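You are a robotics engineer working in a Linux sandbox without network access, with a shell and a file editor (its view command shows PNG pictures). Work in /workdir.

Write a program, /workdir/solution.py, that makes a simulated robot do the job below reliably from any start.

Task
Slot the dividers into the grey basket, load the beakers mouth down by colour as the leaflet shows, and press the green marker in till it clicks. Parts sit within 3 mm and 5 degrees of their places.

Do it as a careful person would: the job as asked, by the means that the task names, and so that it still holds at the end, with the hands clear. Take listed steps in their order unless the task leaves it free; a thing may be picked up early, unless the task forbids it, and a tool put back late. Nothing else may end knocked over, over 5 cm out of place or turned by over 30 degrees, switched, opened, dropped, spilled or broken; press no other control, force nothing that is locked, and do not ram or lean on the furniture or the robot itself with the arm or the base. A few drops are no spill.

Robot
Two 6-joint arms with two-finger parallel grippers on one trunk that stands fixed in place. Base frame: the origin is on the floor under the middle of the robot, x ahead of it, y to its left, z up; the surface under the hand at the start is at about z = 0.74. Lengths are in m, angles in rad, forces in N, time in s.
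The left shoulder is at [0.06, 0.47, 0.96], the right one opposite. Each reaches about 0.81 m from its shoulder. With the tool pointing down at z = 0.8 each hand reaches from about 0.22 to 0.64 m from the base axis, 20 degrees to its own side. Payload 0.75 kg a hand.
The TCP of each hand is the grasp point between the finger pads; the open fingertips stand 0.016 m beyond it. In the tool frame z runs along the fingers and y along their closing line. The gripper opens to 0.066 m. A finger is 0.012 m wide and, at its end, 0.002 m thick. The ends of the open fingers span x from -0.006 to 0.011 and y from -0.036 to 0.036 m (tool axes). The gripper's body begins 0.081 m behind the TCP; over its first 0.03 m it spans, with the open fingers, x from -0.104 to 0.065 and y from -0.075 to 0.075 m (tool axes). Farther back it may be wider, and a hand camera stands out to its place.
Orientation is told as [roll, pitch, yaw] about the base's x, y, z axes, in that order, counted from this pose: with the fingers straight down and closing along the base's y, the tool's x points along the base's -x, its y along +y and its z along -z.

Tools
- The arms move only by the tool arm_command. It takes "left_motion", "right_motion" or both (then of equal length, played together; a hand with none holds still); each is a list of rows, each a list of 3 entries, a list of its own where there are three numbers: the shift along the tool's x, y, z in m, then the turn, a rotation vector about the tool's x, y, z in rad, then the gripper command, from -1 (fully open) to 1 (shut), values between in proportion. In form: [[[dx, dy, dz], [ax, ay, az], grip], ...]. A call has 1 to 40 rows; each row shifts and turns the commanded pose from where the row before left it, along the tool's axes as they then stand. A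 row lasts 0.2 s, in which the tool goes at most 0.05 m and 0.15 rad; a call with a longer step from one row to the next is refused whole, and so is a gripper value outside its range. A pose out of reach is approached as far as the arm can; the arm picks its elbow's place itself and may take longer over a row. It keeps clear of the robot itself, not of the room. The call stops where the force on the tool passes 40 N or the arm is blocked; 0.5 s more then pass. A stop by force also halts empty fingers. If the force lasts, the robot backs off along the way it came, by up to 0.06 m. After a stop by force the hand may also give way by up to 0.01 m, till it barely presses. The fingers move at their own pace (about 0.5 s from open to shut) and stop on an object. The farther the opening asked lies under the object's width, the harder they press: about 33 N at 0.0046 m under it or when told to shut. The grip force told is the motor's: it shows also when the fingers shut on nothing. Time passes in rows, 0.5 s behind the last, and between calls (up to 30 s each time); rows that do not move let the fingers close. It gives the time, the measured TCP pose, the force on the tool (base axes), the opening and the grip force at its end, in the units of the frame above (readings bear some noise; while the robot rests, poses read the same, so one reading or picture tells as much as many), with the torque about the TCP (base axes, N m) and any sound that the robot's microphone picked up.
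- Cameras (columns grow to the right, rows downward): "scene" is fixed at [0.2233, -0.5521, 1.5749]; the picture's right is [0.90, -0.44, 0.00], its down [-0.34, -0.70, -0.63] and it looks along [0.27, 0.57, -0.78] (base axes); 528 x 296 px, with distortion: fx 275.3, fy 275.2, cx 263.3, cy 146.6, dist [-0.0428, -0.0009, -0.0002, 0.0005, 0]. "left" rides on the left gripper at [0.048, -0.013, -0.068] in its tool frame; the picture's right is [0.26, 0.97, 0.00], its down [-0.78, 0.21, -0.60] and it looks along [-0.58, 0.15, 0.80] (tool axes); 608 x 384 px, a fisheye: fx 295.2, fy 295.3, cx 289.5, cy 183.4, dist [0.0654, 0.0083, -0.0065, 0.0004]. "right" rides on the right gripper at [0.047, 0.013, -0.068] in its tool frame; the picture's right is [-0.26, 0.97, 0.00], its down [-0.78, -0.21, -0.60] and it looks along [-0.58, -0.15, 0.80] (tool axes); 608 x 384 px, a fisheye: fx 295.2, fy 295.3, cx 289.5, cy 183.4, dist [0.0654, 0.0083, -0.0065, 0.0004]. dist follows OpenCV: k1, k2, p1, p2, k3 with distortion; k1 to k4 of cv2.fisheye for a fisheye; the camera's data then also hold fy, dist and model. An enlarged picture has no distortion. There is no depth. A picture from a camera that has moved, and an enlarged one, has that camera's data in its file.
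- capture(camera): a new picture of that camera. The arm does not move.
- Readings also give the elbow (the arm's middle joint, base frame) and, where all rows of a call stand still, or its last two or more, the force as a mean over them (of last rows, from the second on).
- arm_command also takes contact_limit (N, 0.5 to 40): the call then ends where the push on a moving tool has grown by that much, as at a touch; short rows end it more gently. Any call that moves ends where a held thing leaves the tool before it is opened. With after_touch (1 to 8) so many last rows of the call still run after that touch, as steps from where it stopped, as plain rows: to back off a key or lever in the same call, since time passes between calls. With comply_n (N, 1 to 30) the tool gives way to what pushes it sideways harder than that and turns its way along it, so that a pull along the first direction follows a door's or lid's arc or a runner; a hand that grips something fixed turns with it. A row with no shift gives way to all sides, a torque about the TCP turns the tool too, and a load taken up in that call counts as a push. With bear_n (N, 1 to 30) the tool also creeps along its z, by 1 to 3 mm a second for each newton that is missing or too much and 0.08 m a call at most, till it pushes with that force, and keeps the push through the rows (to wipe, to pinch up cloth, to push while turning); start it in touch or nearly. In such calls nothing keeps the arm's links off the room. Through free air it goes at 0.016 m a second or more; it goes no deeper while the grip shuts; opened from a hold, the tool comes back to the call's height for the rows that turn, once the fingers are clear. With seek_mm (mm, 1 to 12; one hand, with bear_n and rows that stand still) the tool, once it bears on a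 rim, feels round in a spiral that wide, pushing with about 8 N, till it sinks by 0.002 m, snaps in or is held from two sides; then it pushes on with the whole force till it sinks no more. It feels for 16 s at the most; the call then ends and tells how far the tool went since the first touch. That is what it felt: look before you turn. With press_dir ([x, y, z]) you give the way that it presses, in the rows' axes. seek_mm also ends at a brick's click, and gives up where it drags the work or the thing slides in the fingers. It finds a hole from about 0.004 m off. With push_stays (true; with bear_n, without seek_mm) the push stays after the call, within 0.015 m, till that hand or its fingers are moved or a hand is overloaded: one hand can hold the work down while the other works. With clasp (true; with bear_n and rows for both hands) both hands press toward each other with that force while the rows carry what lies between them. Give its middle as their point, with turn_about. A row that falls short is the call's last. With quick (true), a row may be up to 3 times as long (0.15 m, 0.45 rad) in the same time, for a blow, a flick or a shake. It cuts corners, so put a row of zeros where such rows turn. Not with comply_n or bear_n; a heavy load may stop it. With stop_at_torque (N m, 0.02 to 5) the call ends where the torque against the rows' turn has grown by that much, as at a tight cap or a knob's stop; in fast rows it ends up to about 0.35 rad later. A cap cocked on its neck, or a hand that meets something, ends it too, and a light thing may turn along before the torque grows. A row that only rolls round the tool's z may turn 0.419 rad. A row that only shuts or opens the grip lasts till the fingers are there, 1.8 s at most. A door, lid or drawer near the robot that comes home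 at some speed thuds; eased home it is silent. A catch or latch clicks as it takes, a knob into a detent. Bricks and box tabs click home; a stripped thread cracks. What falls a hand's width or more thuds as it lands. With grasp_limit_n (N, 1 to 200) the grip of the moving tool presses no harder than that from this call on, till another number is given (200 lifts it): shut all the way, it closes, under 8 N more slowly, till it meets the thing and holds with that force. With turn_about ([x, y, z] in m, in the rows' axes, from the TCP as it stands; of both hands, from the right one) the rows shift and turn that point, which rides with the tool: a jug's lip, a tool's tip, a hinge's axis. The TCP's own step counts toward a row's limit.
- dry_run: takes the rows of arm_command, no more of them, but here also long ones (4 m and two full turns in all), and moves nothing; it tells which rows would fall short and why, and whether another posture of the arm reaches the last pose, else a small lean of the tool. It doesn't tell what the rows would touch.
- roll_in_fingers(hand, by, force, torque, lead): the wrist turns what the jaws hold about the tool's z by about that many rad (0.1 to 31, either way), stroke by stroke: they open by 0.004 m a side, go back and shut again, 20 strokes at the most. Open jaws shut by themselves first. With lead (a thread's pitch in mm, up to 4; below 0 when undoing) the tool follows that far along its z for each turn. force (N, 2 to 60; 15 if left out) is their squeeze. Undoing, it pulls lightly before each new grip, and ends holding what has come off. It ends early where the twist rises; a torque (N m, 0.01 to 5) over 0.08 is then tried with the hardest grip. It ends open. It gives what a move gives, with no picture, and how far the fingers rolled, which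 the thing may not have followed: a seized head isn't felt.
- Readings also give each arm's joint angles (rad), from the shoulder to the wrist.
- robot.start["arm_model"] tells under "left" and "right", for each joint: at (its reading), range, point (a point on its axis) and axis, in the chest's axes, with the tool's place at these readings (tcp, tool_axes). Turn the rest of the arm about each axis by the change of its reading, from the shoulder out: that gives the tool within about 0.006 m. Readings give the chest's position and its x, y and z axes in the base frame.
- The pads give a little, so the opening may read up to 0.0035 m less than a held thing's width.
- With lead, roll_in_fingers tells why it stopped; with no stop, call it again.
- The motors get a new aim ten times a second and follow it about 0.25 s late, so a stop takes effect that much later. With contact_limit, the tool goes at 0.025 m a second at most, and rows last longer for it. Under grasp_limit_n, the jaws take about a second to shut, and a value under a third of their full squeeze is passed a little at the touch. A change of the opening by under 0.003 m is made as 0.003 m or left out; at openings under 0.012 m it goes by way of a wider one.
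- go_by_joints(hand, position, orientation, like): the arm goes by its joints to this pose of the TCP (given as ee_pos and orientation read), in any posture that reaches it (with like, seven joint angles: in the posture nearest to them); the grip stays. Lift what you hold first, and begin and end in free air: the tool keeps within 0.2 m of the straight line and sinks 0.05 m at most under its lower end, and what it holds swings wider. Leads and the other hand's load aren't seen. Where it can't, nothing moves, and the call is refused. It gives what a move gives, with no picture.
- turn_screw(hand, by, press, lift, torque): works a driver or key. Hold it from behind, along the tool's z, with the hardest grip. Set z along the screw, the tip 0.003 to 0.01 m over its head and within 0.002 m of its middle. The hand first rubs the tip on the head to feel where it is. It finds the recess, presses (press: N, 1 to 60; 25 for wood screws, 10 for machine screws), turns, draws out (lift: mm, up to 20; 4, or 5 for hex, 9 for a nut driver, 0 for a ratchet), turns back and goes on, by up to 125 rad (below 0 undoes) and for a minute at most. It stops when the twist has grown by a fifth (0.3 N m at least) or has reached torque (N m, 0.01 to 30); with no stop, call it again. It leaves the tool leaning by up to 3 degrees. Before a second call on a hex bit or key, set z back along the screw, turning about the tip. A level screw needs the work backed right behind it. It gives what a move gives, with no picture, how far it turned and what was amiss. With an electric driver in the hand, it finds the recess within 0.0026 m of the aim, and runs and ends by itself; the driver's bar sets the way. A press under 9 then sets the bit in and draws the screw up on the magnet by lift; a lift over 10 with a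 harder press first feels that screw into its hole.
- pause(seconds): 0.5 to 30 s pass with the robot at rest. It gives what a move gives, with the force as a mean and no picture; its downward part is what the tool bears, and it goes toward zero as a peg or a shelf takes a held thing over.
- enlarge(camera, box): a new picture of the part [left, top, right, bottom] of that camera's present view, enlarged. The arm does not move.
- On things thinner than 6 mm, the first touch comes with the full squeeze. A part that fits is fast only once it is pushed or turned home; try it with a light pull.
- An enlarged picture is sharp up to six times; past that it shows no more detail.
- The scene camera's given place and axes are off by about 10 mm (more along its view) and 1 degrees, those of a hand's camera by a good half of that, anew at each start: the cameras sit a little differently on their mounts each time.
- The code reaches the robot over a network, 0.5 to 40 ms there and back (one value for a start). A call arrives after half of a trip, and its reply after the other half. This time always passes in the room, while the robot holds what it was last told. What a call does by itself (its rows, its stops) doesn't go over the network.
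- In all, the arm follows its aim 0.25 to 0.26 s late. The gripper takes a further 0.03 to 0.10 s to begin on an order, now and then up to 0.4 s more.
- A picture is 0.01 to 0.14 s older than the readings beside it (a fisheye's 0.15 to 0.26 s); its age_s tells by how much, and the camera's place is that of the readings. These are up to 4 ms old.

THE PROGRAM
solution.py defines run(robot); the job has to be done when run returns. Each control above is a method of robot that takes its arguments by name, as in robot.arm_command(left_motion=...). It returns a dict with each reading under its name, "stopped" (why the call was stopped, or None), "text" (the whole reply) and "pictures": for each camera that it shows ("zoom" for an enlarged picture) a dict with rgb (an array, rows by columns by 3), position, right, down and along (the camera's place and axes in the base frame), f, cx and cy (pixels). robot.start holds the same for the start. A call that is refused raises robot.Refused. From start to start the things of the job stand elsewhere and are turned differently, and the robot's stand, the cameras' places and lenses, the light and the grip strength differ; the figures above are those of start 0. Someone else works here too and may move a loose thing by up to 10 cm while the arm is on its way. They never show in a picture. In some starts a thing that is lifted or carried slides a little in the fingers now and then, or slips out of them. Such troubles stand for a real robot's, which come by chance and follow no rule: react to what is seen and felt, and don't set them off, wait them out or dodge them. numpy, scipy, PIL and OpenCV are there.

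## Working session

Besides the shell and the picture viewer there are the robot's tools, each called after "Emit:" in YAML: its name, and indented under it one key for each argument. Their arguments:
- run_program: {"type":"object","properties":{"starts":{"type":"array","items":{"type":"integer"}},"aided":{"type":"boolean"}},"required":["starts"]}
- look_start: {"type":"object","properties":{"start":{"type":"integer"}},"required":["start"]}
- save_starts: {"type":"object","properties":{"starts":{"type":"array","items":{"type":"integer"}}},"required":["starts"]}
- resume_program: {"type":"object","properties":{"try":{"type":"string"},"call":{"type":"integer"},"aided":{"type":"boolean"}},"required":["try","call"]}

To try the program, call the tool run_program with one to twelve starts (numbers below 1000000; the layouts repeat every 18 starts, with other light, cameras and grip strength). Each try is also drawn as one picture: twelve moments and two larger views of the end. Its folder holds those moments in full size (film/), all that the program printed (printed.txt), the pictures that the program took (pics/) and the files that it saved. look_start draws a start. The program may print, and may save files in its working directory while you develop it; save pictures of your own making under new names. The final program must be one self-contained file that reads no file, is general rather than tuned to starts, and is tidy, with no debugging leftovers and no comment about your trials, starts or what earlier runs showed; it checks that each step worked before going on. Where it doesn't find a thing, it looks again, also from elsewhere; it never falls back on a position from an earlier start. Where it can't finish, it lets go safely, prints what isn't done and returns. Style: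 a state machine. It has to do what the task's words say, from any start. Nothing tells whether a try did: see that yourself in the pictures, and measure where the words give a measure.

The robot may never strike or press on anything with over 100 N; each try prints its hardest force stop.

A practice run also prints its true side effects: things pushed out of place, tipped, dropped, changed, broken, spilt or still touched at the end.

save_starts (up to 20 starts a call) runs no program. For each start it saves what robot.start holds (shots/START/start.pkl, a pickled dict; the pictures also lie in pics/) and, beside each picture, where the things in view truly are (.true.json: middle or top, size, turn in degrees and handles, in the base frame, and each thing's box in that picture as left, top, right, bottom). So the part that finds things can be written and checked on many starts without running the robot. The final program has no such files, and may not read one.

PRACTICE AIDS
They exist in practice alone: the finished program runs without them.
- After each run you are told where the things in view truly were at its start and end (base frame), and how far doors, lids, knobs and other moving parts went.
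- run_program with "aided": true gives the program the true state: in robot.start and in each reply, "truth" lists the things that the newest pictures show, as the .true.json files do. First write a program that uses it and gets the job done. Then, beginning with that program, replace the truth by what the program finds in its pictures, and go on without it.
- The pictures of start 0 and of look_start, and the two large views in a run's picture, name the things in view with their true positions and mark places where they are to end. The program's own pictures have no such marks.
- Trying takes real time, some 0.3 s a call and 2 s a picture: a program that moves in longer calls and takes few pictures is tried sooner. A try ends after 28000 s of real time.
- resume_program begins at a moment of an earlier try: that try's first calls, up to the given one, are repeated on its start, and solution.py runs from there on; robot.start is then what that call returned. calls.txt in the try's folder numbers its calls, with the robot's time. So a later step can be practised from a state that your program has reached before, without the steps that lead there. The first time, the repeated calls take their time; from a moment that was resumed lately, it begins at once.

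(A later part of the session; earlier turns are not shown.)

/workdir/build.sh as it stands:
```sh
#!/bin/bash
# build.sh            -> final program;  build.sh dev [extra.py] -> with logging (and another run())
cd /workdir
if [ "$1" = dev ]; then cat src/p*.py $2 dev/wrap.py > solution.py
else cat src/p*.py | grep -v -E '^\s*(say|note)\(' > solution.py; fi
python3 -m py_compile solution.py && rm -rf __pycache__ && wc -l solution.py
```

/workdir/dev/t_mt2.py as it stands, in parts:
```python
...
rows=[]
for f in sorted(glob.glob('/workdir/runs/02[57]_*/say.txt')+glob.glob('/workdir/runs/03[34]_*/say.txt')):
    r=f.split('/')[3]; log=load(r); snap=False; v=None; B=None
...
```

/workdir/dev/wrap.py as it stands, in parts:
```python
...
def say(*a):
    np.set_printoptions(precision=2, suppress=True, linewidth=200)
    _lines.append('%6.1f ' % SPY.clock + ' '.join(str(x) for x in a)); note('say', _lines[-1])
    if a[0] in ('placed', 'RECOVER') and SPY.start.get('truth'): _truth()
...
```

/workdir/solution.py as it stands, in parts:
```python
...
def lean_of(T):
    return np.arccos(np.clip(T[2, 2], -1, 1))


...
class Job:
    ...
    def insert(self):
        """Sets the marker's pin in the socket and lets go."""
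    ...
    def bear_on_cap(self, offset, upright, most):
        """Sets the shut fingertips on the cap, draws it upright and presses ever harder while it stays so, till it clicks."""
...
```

```bash
cd /workdir && for f in runs/0[23]*/say.txt; do grep -H -E "has left" -B1 $f | tr '\n' ' ' | sed -e 's/runs\///g' -e 's/\/say.txt//g' | cut -c1-260; echo; done | grep -v '^$' | sed -e 's/stopped in row/row/' -e 's/the held thing left the tool; the commanded pose is now the measured one//' | tail -50; ls -d runs/0[23]* | wc -l
```

```text
020_start42-1024.6   [left_ row 5 (left hand): ] 020_start42:1024.6 TROUBLE the red beaker has left the left hand 
020_start44- 897.8   [right row 7 (right hand): ] 020_start44: 897.8 TROUBLE the yellow beaker has left the right hand 
020_start47-1748.6   [right heard: thud | row 21 (right hand): ] 020_start47:1748.6 TROUBLE the blue beaker has left the right hand 
021_start47- 714.2   [left_ heard: thud | row 9 (left hand): ] 021_start47: 714.2 TROUBLE the blue beaker has left the left hand 
021_start52- 513.9   [right row 6 (right hand): ] 021_start52: 513.9 TROUBLE the blue beaker has left the right hand 
021_start53- 680.3   [right row 5 (right hand): ] 021_start53: 680.3 TROUBLE the blue beaker has left the right hand 
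023_start55-1108.5   [right row 5 (right hand): ] 023_start55:1108.5 TROUBLE the red beaker has left the right hand 
023_start61- 892.9   [left_ row 5 (left hand): ] 023_start61: 892.9 TROUBLE the blue beaker has left the left hand 
023_start63-1607.5   [right row 6 (right hand): ] 023_start63:1607.5 TROUBLE the red beaker has left the right hand 
024_start66- 555.0   [right row 5 (right hand): ] 024_start66: 555.0 TROUBLE the blue beaker has left the right hand 
024_start67-1170.0   [right row 5 (right hand): ] 024_start67:1170.0 TROUBLE the red beaker has left the right hand -- 024_start67-1385.8   [right stopped in row 6 (right hand):
024_start68- 626.3   [left_ row 5 (left hand): ] 024_start68: 626.3 TROUBLE the blue beaker has left the left hand -- 024_start68- 878.6   [left_ heard: thud | stopped in row 7 
024_start75-1120.9   [right row 6 (right hand): ] 024_start75:1120.9 TROUBLE the red beaker has left the right hand 
024_start77- 662.1   [right row 6 (right hand): ] 024_start77: 662.1 TROUBLE the blue beaker has left the right hand -- 024_start77-1243.7   [left_ stopped in row 7 (left hand):
027_start110- 484.2   [right row 5 (right hand): ] 027_start110: 484.2 TROUBLE the blue beaker has left the right hand 
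027_start114- 745.8   [right row 6 (right hand): ] 027_start114: 745.8 TROUBLE the yellow beaker has left the right hand 
027_start120-1224.2   [left_ row 5 (left hand): ] 027_start120:1224.2 TROUBLE the red beaker has left the left hand 
033_start114-1022.0   [right row 9 (right hand): ] 033_start114:1022.0 TROUBLE the red beaker has left the right hand 
033_start177- 224.9   [left_ heard: thud | row 16 (left hand): ] 033_start177: 224.9 TROUBLE the black divider has left the left hand 
033_start86- 686.0   [right row 7 (right hand): ] 033_start86: 686.0 TROUBLE the blue beaker has left the right hand 
036_start1001- 944.0   [right row 5 (right hand): ] 036_start1001: 944.0 TROUBLE the blue beaker has left the right hand -- 036_start1001-1379.8   [left_ heard: thud, thud, thud
036_start1005-1479.1   [left_ row 5 (left hand): ] 036_start1005:1479.1 TROUBLE the red beaker has left the left hand 
111
```

```bash
cd /workdir && grep -h -E " move .*beaker" runs/03[36]*/say.txt | grep -v -E "final|cell" | awk '{print $0}' | sed -e 's/.*to \[//' -e 's/\].*//' | sort | uniq -c | sort -rn | head -40; echo; for d in runs/03[36]*; do echo -n "$d: "; grep -E " move .*beaker" $d/say.txt | grep -v -c final; done | tr '\n' ' '; grep -h front runs/03[36]*/say.txt | awk '{print $3}' | sort | uniq -c
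```

```text
      4 360.     2.14 740.  
      4 360.     1.89 740.  
      4 320.   -34.95 740.  
      4  360.   -129.32  740.  
      3 300.   -37.79 740.  
      2 380.     2.14 740.  
      2 320.   -20.06 740.  
      2 300.   -39.42 740.  
      2 300.    32.82 740.  
      2 300.    31.17 740.  
      2 300.    -1.72 740.  
      1 380.     1.89 740.  
      1 360.   -54.95 740.  
      1 360.   -37.86 740.  
      1 360.    42.14 740.  
      1 360.    41.89 740.  
      1 360.    32.82 740.  
      1 360.    31.17 740.  
      1 360.    -7.18 740.  
      1 320.   -76.98 740.  
      1 320.   -40.68 740.  
      1 320.    -8.83 740.  
      1 320.    -0.06 740.  
      1 300.   112.82 740.  
      1 300.   -86.91 740.  
      1 300.   -80.84 740.  
      1 300.   -60.84 740.  
      1 300.   -56.98 740.  
      1 300.   -41.74 740.  
      1 300.   -28.83 740.  
      1 300.   -27.18 740.  
      1 300.    71.17 740.  
      1 300.    39.32 740.  
      1 298.03   0.19 768.45
      1 280.   -43.71 740.  
      1 260.    -3.71 740.  
      1 260.    -1.74 740.  
      1  320.   -212.23  740.  
      1  320.   -117.79  740.  
      1  300.   -101.72  740.  

runs/033_start114: 9 runs/033_start177: 0 runs/033_start183: 3 runs/033_start78: 6 runs/033_start79: 5 runs/033_start81: 4 runs/033_start82: 3 runs/033_start83: 4 runs/033_start85: 6 runs/033_start86: 4 runs/033_start88: 2 runs/033_start90: 2 runs/036_start1000: 3 runs/036_start1001: 3 runs/036_start1002: 2 runs/036_start1003: 6 runs/036_start1004: 2 runs/036_start1005: 4 runs/036_start1006: 2 runs/036_start1007: 0 runs/036_start1008: 2 runs/036_start1009: 1 runs/036_start1010: 3 runs/036_start1011: 3       8 0.2040000000000001
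      2 0.23600000000000013
      7 0.24400000000000013
     17 0.24800000000000014
      7 0.2520000000000001
      1 0.2560000000000001
      2 0.28800000000000014
      1 0.29200000000000015
      5 0.29600000000000015
```

```bash
cd /workdir && awk '/move .*green/{f=1} f' runs/036_start1011/say.txt | cut -c1-170 | head -90; for s in 1007 1008; do echo; awk '/snap/{f=1} f' runs/036_start$s/say.txt | cut -c1-170 | head -30; done
```

```text
1221.4 move left green marker from [295.8  250.24 754.  ] to [502.54  11.57 792.  ] final tilt 0.30
1221.4 PICK
1232.1   sight green marker 0.98 122 [1. 1.] [ 1.49 -3.06  0.    0.    0.    0.  ] True
1234.3   settle 0 [0.42 0.19 0.34]
1240.4   settle 5 [0.53 0.61 0.05]
1241.3   gap 20.5 [ 0.45  0.51  0.15  1.22 -0.82  0.97]
1242.9 INSERT
1256.8   basket left 0.85 71 [-0.4   0.54 -0.09 -0.07  0.07 -0.55]
1257.9   held left 0.87 116 [-0.19  0.28  1.24 -1.34 -2.31  0.  ]
1262.0   settle 1 [ 0.4  -0.1   1.01]
1263.1   basket left 0.97 51 [-0.06 -0.68 -1.1   0.53  0.23 -0.2 ]
1264.2   held left 0.87 90 [-0.06  0.01  0.06  1.61  0.88  0.  ]
1268.4   settle 4 [-0.07  0.28  0.1 ]
1274.3   held left 0.95 70 [ 0.25  0.05 -0.19  0.42 -0.25 -0.  ]
1274.3   in [-0.69  0.68 -7.66  4.1   5.99  1.43] [ 1.21 -0.07  7.47]
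1279.8   settle 2 [ 1.05 -0.42 -1.08]
1280.8   basket left 0.95 52 [-0.17 -0.92 -0.78  0.58 -1.41  0.26]
1282.0   held left 0.87 96 [-0.14 -0.04  0.1  -0.86  2.73 -0.  ]
1284.3   settle 2 [ 0.41 -0.22 -0.12]
1290.1   held left 0.94 70 [ 0.17  0.05 -0.1   2.33  3.79 -0.  ]
1290.1   in [-0.29  0.93 -7.66  3.04  1.02  1.07] [ 0.88 -0.47  7.56]
1293.7   settle 0 [ 1.18 -0.51  1.55]
1294.7   basket left 0.93 46 [-0.17 -1.14 -1.09  0.68  1.3  -4.31]
1295.9   held left 0.90 90 [-0.32 -0.04  0.24 -0.38  3.94  0.  ]
1302.2   settle 6 [-0.01 -0.19 -0.21]
1307.0   held left 0.95 86 [ 0.38  0.05 -0.28  0.75 -4.23 -0.  ]
1307.0   in [ -0.77   0.95 -10.69  10.88   7.5    0.18] [ 1.66 -0.22 10.41]
1308.7 TROUBLE the marker does not go into its socket
1308.7 RECOVER
1320.6   basket right 0.93 170 [ 0.81  0.82 -0.86 -1.32  0.19 -0.91]
1320.6 CHOOSE
1320.6 INSERT
1337.8   basket left 0.86 73 [-0.73  0.54  0.13 -0.06  0.16  2.93]
1339.0   held left 0.85 106 [-0.35 -0.08  0.24 -3.18  3.99  0.  ]
1342.4   settle 0 [-0.02  0.62  1.89]
1343.4   basket left 0.93 41 [ 0.17 -0.99 -1.01  0.44 -0.51 -0.5 ]
1344.6   held left 0.89 88 [-0.02  0.02  0.03  2.35  0.51 -0.  ]
1347.9   settle 3 [-0.22  0.39 -0.14]
1356.5   held left 0.96 50 [ 0.44  0.06 -0.25  1.84 24.07  0.  ]
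1356.5   in [-0.08  0.89 -5.18  7.94  9.7   5.87] [ 0.55 -0.57  4.93]
1360.9 press 1 cost 0.6 lean 0.35 [ 0.05  1.01 -1.43] 0.020901826546113722 [0.01]
1360.9 PRESS
1378.9   basket right 0.72 67 [-0.4  -1.    0.01 -3.47  0.7  -7.94]
1378.9   socket 0.73 124 [ 0.59 -0.23  3.97] [ 0.34 -1.07]
1386.5   settle 4 [-0.26  0.34  0.32]
1387.7   touch [ 0.59 -1.5  -1.8  -6.06  0.88 -3.98] [0.35 0.21]
1389.2   push 3 [ 1.13 -0.75 -1.19 -4.12 -1.51  1.01] [0.3, 2.1, 7.3]
1390.8   push 3 [ 0.91 -0.95 -1.19 -2.95 -3.13  0.89] [1.6, 2.4, 5.9]
1392.3   push 3 [ 1.01 -0.85 -1.18 -2.95 -3.13  0.91] [2.1, 2.7, 5.8]
1393.9   push 3 [ 1.11 -0.85 -1.18 -2.94 -3.12  0.92] [2.6, 2.5, 5.9]
1395.4   push 3 [ 1.21 -0.65 -1.18 -2.94 -3.12  0.95] [0.9, 2.9, 6.1]
1397.0   push 3 [ 1.21 -0.55 -1.08 -2.94 -3.12  0.96] [1.7, 3.1, 6.7]
1398.5   push 3 [ 1.23 -0.44 -1.08 -2.35 -3.93  0.9 ] [2.0, 4.3, 6.7]
1400.0   push 3 [ 1.43 -0.44 -0.88 -2.34 -3.92  0.93] [-2.1, -1.2, 3.9]
1401.6   push 3 [ 1.5  -0.22 -0.98 -0.01 -7.16  0.69] [-6.6, -4.2, 2.0]
1403.2   push 3 [ 1.23 -0.08 -0.99 -1.01 -7.77 -5.38] [-5.7, -4.6, 2.2]
1404.7   push 3 [  0.22   0.74  -1.49   1.27 -11.02  -5.69] [-7.9, -5.2, 1.4]
1406.2   push 6 [  0.27   1.15  -1.19   2.26 -14.04  -3.83] [1.4, 2.7, 8.2]
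1407.8   push 9 [  0.59   1.23  -0.99   2.76 -19.87  -4.15] [-0.3, 1.5, 13.8]
1409.3   push 9 [  0.72   1.06  -0.88   3.99 -21.5   -2.27] [-7.5, -5.2, 13.3]
1410.9   push 9 [  0.02  -0.13  -0.59   3.98 -21.52  -2.42] [-6.2, -5.5, 12.2]
1412.4   [right heard: snap]
1412.4   push 12 [  0.72   0.51   2.82   8.13 -27.14  -2.61] [1.4, 2.6, 14.4]
1417.5   basket right 0.76 103 [-0.1   0.12  0.27 -2.85  2.05  2.65]
1417.5   socket 0.76 144 [-0.62  0.12  0.15] [-2.79 -0.57]
1422.5   settle 1 [-0.08 -0.41 -0.01]
1423.8   touch [ 0.   -0.7  -1.61 -0.21  1.53 -2.14] [-0.42 -0.86]
1425.4   push 3 [ 1.07 -0.1  -1.01 -3.15 -8.1  -2.36] [-2.1, -3.4, 4.8]
1426.9   push 3 [ 1.71  0.98 -0.81 -2.5  -8.9  -0.36] [2.6, 3.8, 5.6]
1428.5   push 3 [  1.77   1.02  -1.     0.67 -11.54  -0.63] [-4.2, -6.0, 2.6]
1430.0   push 3 [  1.39   0.62  -1.     1.24 -12.36  -0.76] [-6.0, -7.4, 2.5]
1431.6   push 3 [  0.56  -0.36  -1.3    2.97 -14.82  -1.14] [-6.7, -7.4, 2.4]
1433.1   push 6 [  0.65  -0.06  -0.7    2.97 -14.81  -1.07] [0.7, 0.2, 11.0]
1434.7   push 9 [  0.66   0.07  -0.5    4.38 -15.02  -1.11] [1.2, 0.8, 14.1]
1439.8   basket right 0.78 104 [-0.    0.23  0.52 -2.19  2.73  1.41]
1439.8   socket 0.66 87 [ 0.12  0.28 -0.81] [-0.52  0.31]
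1439.8 placed green marker [0]
1439.8 CHOOSE
1439.8 basket away [-1.72 -2.57] -0.6027155327335365
1439.8 INSPECT
1451.3   basket left 0.82 252 [ 0.62 -0.65  0.02 -1.22 -2.51  1.17]
1451.3   sight blue beaker 0.63 106 [1. 1.] [-0.48 -0.07  0.    0.    0.    0.  ] False
1460.9   basket right 0.84 103 [-0.3   0.62 -1.62 -1.49  1.85 -0.33]
1460.9   sight blue beaker 0.84 93 [1. 1.] [-0.52  0.71  0.    0.    0.    0.01] True
1460.9   sight yellow beaker 0.88 86 [1. 1.] [ 0.4  -0.07  0.    0.    0.   -0.01] True
1460.9   sight blue beaker 0.61 63 [1. 1.] [0.51 0.32 0.   0.   0.   0.01] False
1471.1   basket left 0.83 236 [ 0.31 -0.   -0.14 -0.62 -2.14 -2.05]
1471.1   sight yellow beaker 0.76 125 [1. 1.] [-0.78  0.05  0.    0.    0.   -0.  ] True
1471.1   sight yellow beaker 0.96 130 [1. 1.] [-0.08  0.16  0.    0.    0.   -0.  ] True
1471.1   sight red beaker 0.99 138 [1. 1.] [0.   0.53 0.   0.   0.   0.  ] True

1120.6   [right heard: snap]
1120.6   push 12 [-1.49  0.31  2.68  1.05 -0.62 -3.13] [0.1, 3.1, 11.4]
1125.4   basket right 0.94 134 [ 0.2  -0.28  0.33 -0.89  0.38 -1.31]
1125.4   socket 0.98 79 [ 0.59 -0.66 -1.01] [ 0.83 -1.77]
1125.4 placed green marker [0]
1125.4 CHOOSE
1125.4 basket away [ 0.19 -1.24] -0.020085955843839726
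1125.4 INSPECT
1134.5   basket left 0.86 136 [-0.01 -0.42 -0.3  -0.25  1.64 -1.8 ]
1134.5   sight blue beaker 0.82 129 [1. 1.] [-0.61  0.04  0.    0.    0.    0.  ] True
1134.5   sight yellow beaker 0.92 134 [1. 1.] [-0.57 -0.24  0.    0.    0.   -0.  ] True
1134.5   sight yellow beaker 0.98 98 [1. 1.] [-0.42 -0.25  0.    0.    0.    0.  ] True
1134.5   sight blue beaker 0.89 93 [1. 1.] [-0.41  0.27  0.    0.    0.    0.  ] True
1137.9   basket left 0.90 154 [ 0.05  0.93 -0.54  0.97 -0.01  0.16]
1137.9   sight blue beaker 0.95 152 [1. 1.] [0.16 0.1  0.   0.   0.   0.  ] True
1137.9   sight yellow beaker 0.97 117 [1. 1.] [ 0.07 -0.04  0.    0.    0.   -0.  ] True
1148.5   basket right 0.89 131 [-0.16  0.6  -0.16  0.71  1.47  0.2 ]
1148.5   sight red beaker 0.81 131 [1. 1.] [ 0.07 -0.11  0.    0.    0.   -0.  ] True
1152.2   basket right 0.88 188 [ 0.13 -0.34  0.03  0.06  0.2   1.56]
1152.2   sight red beaker 0.96 140 [1. 1.] [ 0.09 -0.04  0.    0.    0.   -0.  ] True
1152.2   sight red beaker 0.94 106 [0.92 1.  ] [ 0.22 -0.19  0.    0.    0.   -0.01] True
1152.2 CHOOSE
1152.2 basket away [ 0.21 -0.86] -0.016557844108642007
1152.2 FINISH
1156.8 basket away [ 0.21 -0.86] -0.016557844108642007
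1156.8 TRUTH 0.5 0.2 1.0 0.8 0.5 0.4 0.2 1.5 0.3 1.1 1.3 1.0 2.1 0.9/4
1156.8 wall 853

1258.2   [right heard: snap]
1258.2   push 9 [-0.74  1.84  1.84  5.33  7.48 -1.22] [-0.6, -3.8, 9.4]
1263.2   basket right 0.82 150 [-0.64 -0.01  0.29  0.01  1.2   2.09]
1263.2   socket 0.74 151 [0.82 0.05 0.12] [ 3.5  -1.14]
1268.2   settle 1 [ 0.01 -0.5  -0.3 ]
1269.5   touch [-0.32 -0.31 -1.31 -1.46  2.39 -1.02] [ 0.01 -1.23]
1271.0   push 3 [-0.02 -0.41 -0.71 -1.47  2.39 -1.04] [1.9, 3.4, 6.2]
1272.5   push 3 [-0.03  0.79 -0.71 -3.68  2.78 -0.07] [-1.8, -4.9, 2.1]
1274.1   push 6 [-0.16  0.82 -0.61 -1.1   4.58 -0.08] [-1.9, -3.5, 7.7]
1275.6   push 9 [-0.11  0.97 -0.51  2.18  7.61 -2.12] [-0.5, 0.8, 11.9]
1280.5   basket right 0.84 146 [ 0.14 -0.18  0.51  0.24  0.17  0.27]
1280.5   socket 0.72 172 [0.58 0.08 0.4 ] [ 2.41 -0.43]
1280.5 placed green marker [0]
1280.5 CHOOSE
1280.5 basket away [-16.57 -14.02] 0.4144380722254487
1280.5 INSPECT
1290.7   basket left 0.83 119 [-1.06  0.29 -1.35  0.11  0.73 -3.61]
1290.7   sight blue beaker 0.96 153 [1. 1.] [-0.11 -0.38  0.    0.    0.    0.01] True
1290.7   sight yellow beaker 0.55 63 [1. 1.] [-0.34 -0.68  0.    0.    0.   -0.  ] False
1290.7   sight blue beaker 0.92 105 [1. 1.] [ 0.02 -0.47  0.    0.    0.   -0.  ] True
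1290.7   sight red beaker 0.88 63 [1. 1.] [-0.88  0.25  0.    0.    0.    0.  ] True
1293.7   basket left 0.89 182 [ 0.09 -0.1  -0.73 -1.44 -1.52 -2.24]
1293.7   sight yellow beaker 0.92 154 [1. 1.] [ 0.05 -0.19  0.    0.    0.   -0.  ] True
1293.7   sight red beaker 0.85 142 [1. 1.] [-0.32 -0.33  0.    0.    0.    0.  ] True
1293.7   sight yellow beaker 0.99 123 [1. 1.] [-0.54 -0.19  0.    0.    0.   -0.  ] True
1297.0   basket left 0.86 91 [-0.71  0.2  -0.72 -1.05  1.    0.25]
1297.0   sight blue beaker 0.93 114 [1. 1.] [-0.32 -0.22  0.    0.    0.   -0.  ] True
1297.0   sight yellow beaker 0.94 120 [1. 1.] [-0.43 -0.38  0.    0.    0.    0.  ] True
1306.6   basket right 0.85 190 [ 0.65  0.75  0.12  0.51 -0.23  2.6 ]
1306.6   sight red beaker 0.92 130 [1. 1.] [-0.14  0.26  0.    0.    0.    0.  ] True
```

```bash
cd /workdir && cat > /tmp/tt.py <<'E'
import glob,re,numpy as np
rows=[]
for f in sorted(glob.glob('runs/03[356]*/say.txt')):
    L=open(f).read().splitlines()
    t=[l for l in L if 'TRUTH' in l]
    if not t: continue
    last=t[-1].split()[-1]
    if last=='?': continue
    tilt=int(last.split('/')[1]) if '/' in last else 0.5
    k=[i for i,l in enumerate(L) if 'placed green marker' in l]
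    if not k: continue
    s=[l for l in L[:k[-1]] if 'socket' in l][-1]
    m=re.findall(r'\[([^\]]*)\]',s)
    if len(m)<2: continue
    sh=np.array(m[0].split(),float); le=np.array(m[1].split(),float)
    if len(le)!=2: continue
    c=(le+np.degrees(sh[:2]/13.5))/2
    print(f.split('/')[1],tilt,'lean %.1f shift %.1f comb %.1f'%(np.hypot(*le),np.degrees(np.hypot(*sh[:2])/13.5),np.hypot(*c)), s.split()[2:4])
E
python3 /tmp/tt.py
```

```text
035_start104 0.5 lean 0.7 shift 1.5 comb 0.7 ['0.86', '174']
035_start110 0.5 lean 0.5 shift 0.9 comb 0.6 ['0.81', '134']
035_start116 0.5 lean 0.9 shift 1.6 comb 1.1 ['0.83', '133']
035_start124 2 lean 1.7 shift 2.4 comb 1.8 ['0.78', '170']
035_start165 0.5 lean 0.6 shift 0.2 comb 0.4 ['0.85', '182']
035_start79 0.5 lean 0.9 shift 0.7 comb 0.6 ['0.89', '162']
035_start82 0.5 lean 1.1 shift 1.7 comb 1.4 ['0.78', '118']
035_start86 0.5 lean 0.2 shift 1.7 comb 1.0 ['0.81', '146']
036_start1000 0.5 lean 0.7 shift 0.9 comb 0.1 ['0.72', '155']
036_start1002 0.5 lean 0.9 shift 1.2 comb 0.6 ['0.68', '176']
036_start1003 2 lean 2.2 shift 1.4 comb 1.7 ['0.67', '167']
036_start1004 0.5 lean 1.3 shift 1.0 comb 1.1 ['0.78', '166']
036_start1005 0.5 lean 0.9 shift 0.3 comb 0.5 ['0.66', '107']
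036_start1006 0.5 lean 1.1 shift 0.8 comb 0.7 ['0.70', '161']
036_start1007 4 lean 2.0 shift 3.8 comb 2.8 ['0.98', '79']
036_start1008 3 lean 2.4 shift 2.5 comb 2.4 ['0.72', '172']
036_start1009 0.5 lean 0.1 shift 2.5 comb 1.2 ['0.87', '184']
036_start1010 0.5 lean 1.0 shift 0.6 comb 0.8 ['0.74', '115']
036_start1011 0.5 lean 0.6 shift 1.3 comb 0.7 ['0.66', '87']
```

```bash
cd /workdir && python3 - <<'E'
import sys; sys.path.insert(0,'/workdir/dev'); from ed import sub
sub('p7', '''        """Draws the clicked marker upright for as long as it is seen to lean."""
        for _ in range(4):
            if cap is None or lean_of(cap) < 0.045:
                break
            self.bear_on_cap(cap[:3, 3], cap[:2, 3] - 0.012 * cap[:2, 2], 9)
''', '''        """Draws the clicked marker upright for as long as its slant and its shift show it to lean."""
        for _ in range(4):
            lean = np.zeros(2) if cap is None else (cap[:2, 2] + cap[:2, 3] / CAP_ARM) / 2
            if np.linalg.norm(lean) < 0.04:
                break
            self.bear_on_cap(cap[:3, 3], cap[:2, 3] - CAP_ARM * lean, 9)
''')
sub('p7', "CAP_LEVER = 1.6\n", """
# The height of the cap's middle over the point about which the marker leans, and how many times that the cap's top is.
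CAP_ARM = 0.013
CAP_LEVER = 1.6
""")
E
./build.sh dev && cp solution.py /tmp/sol_037.py
```

```text
2943 solution.py
```

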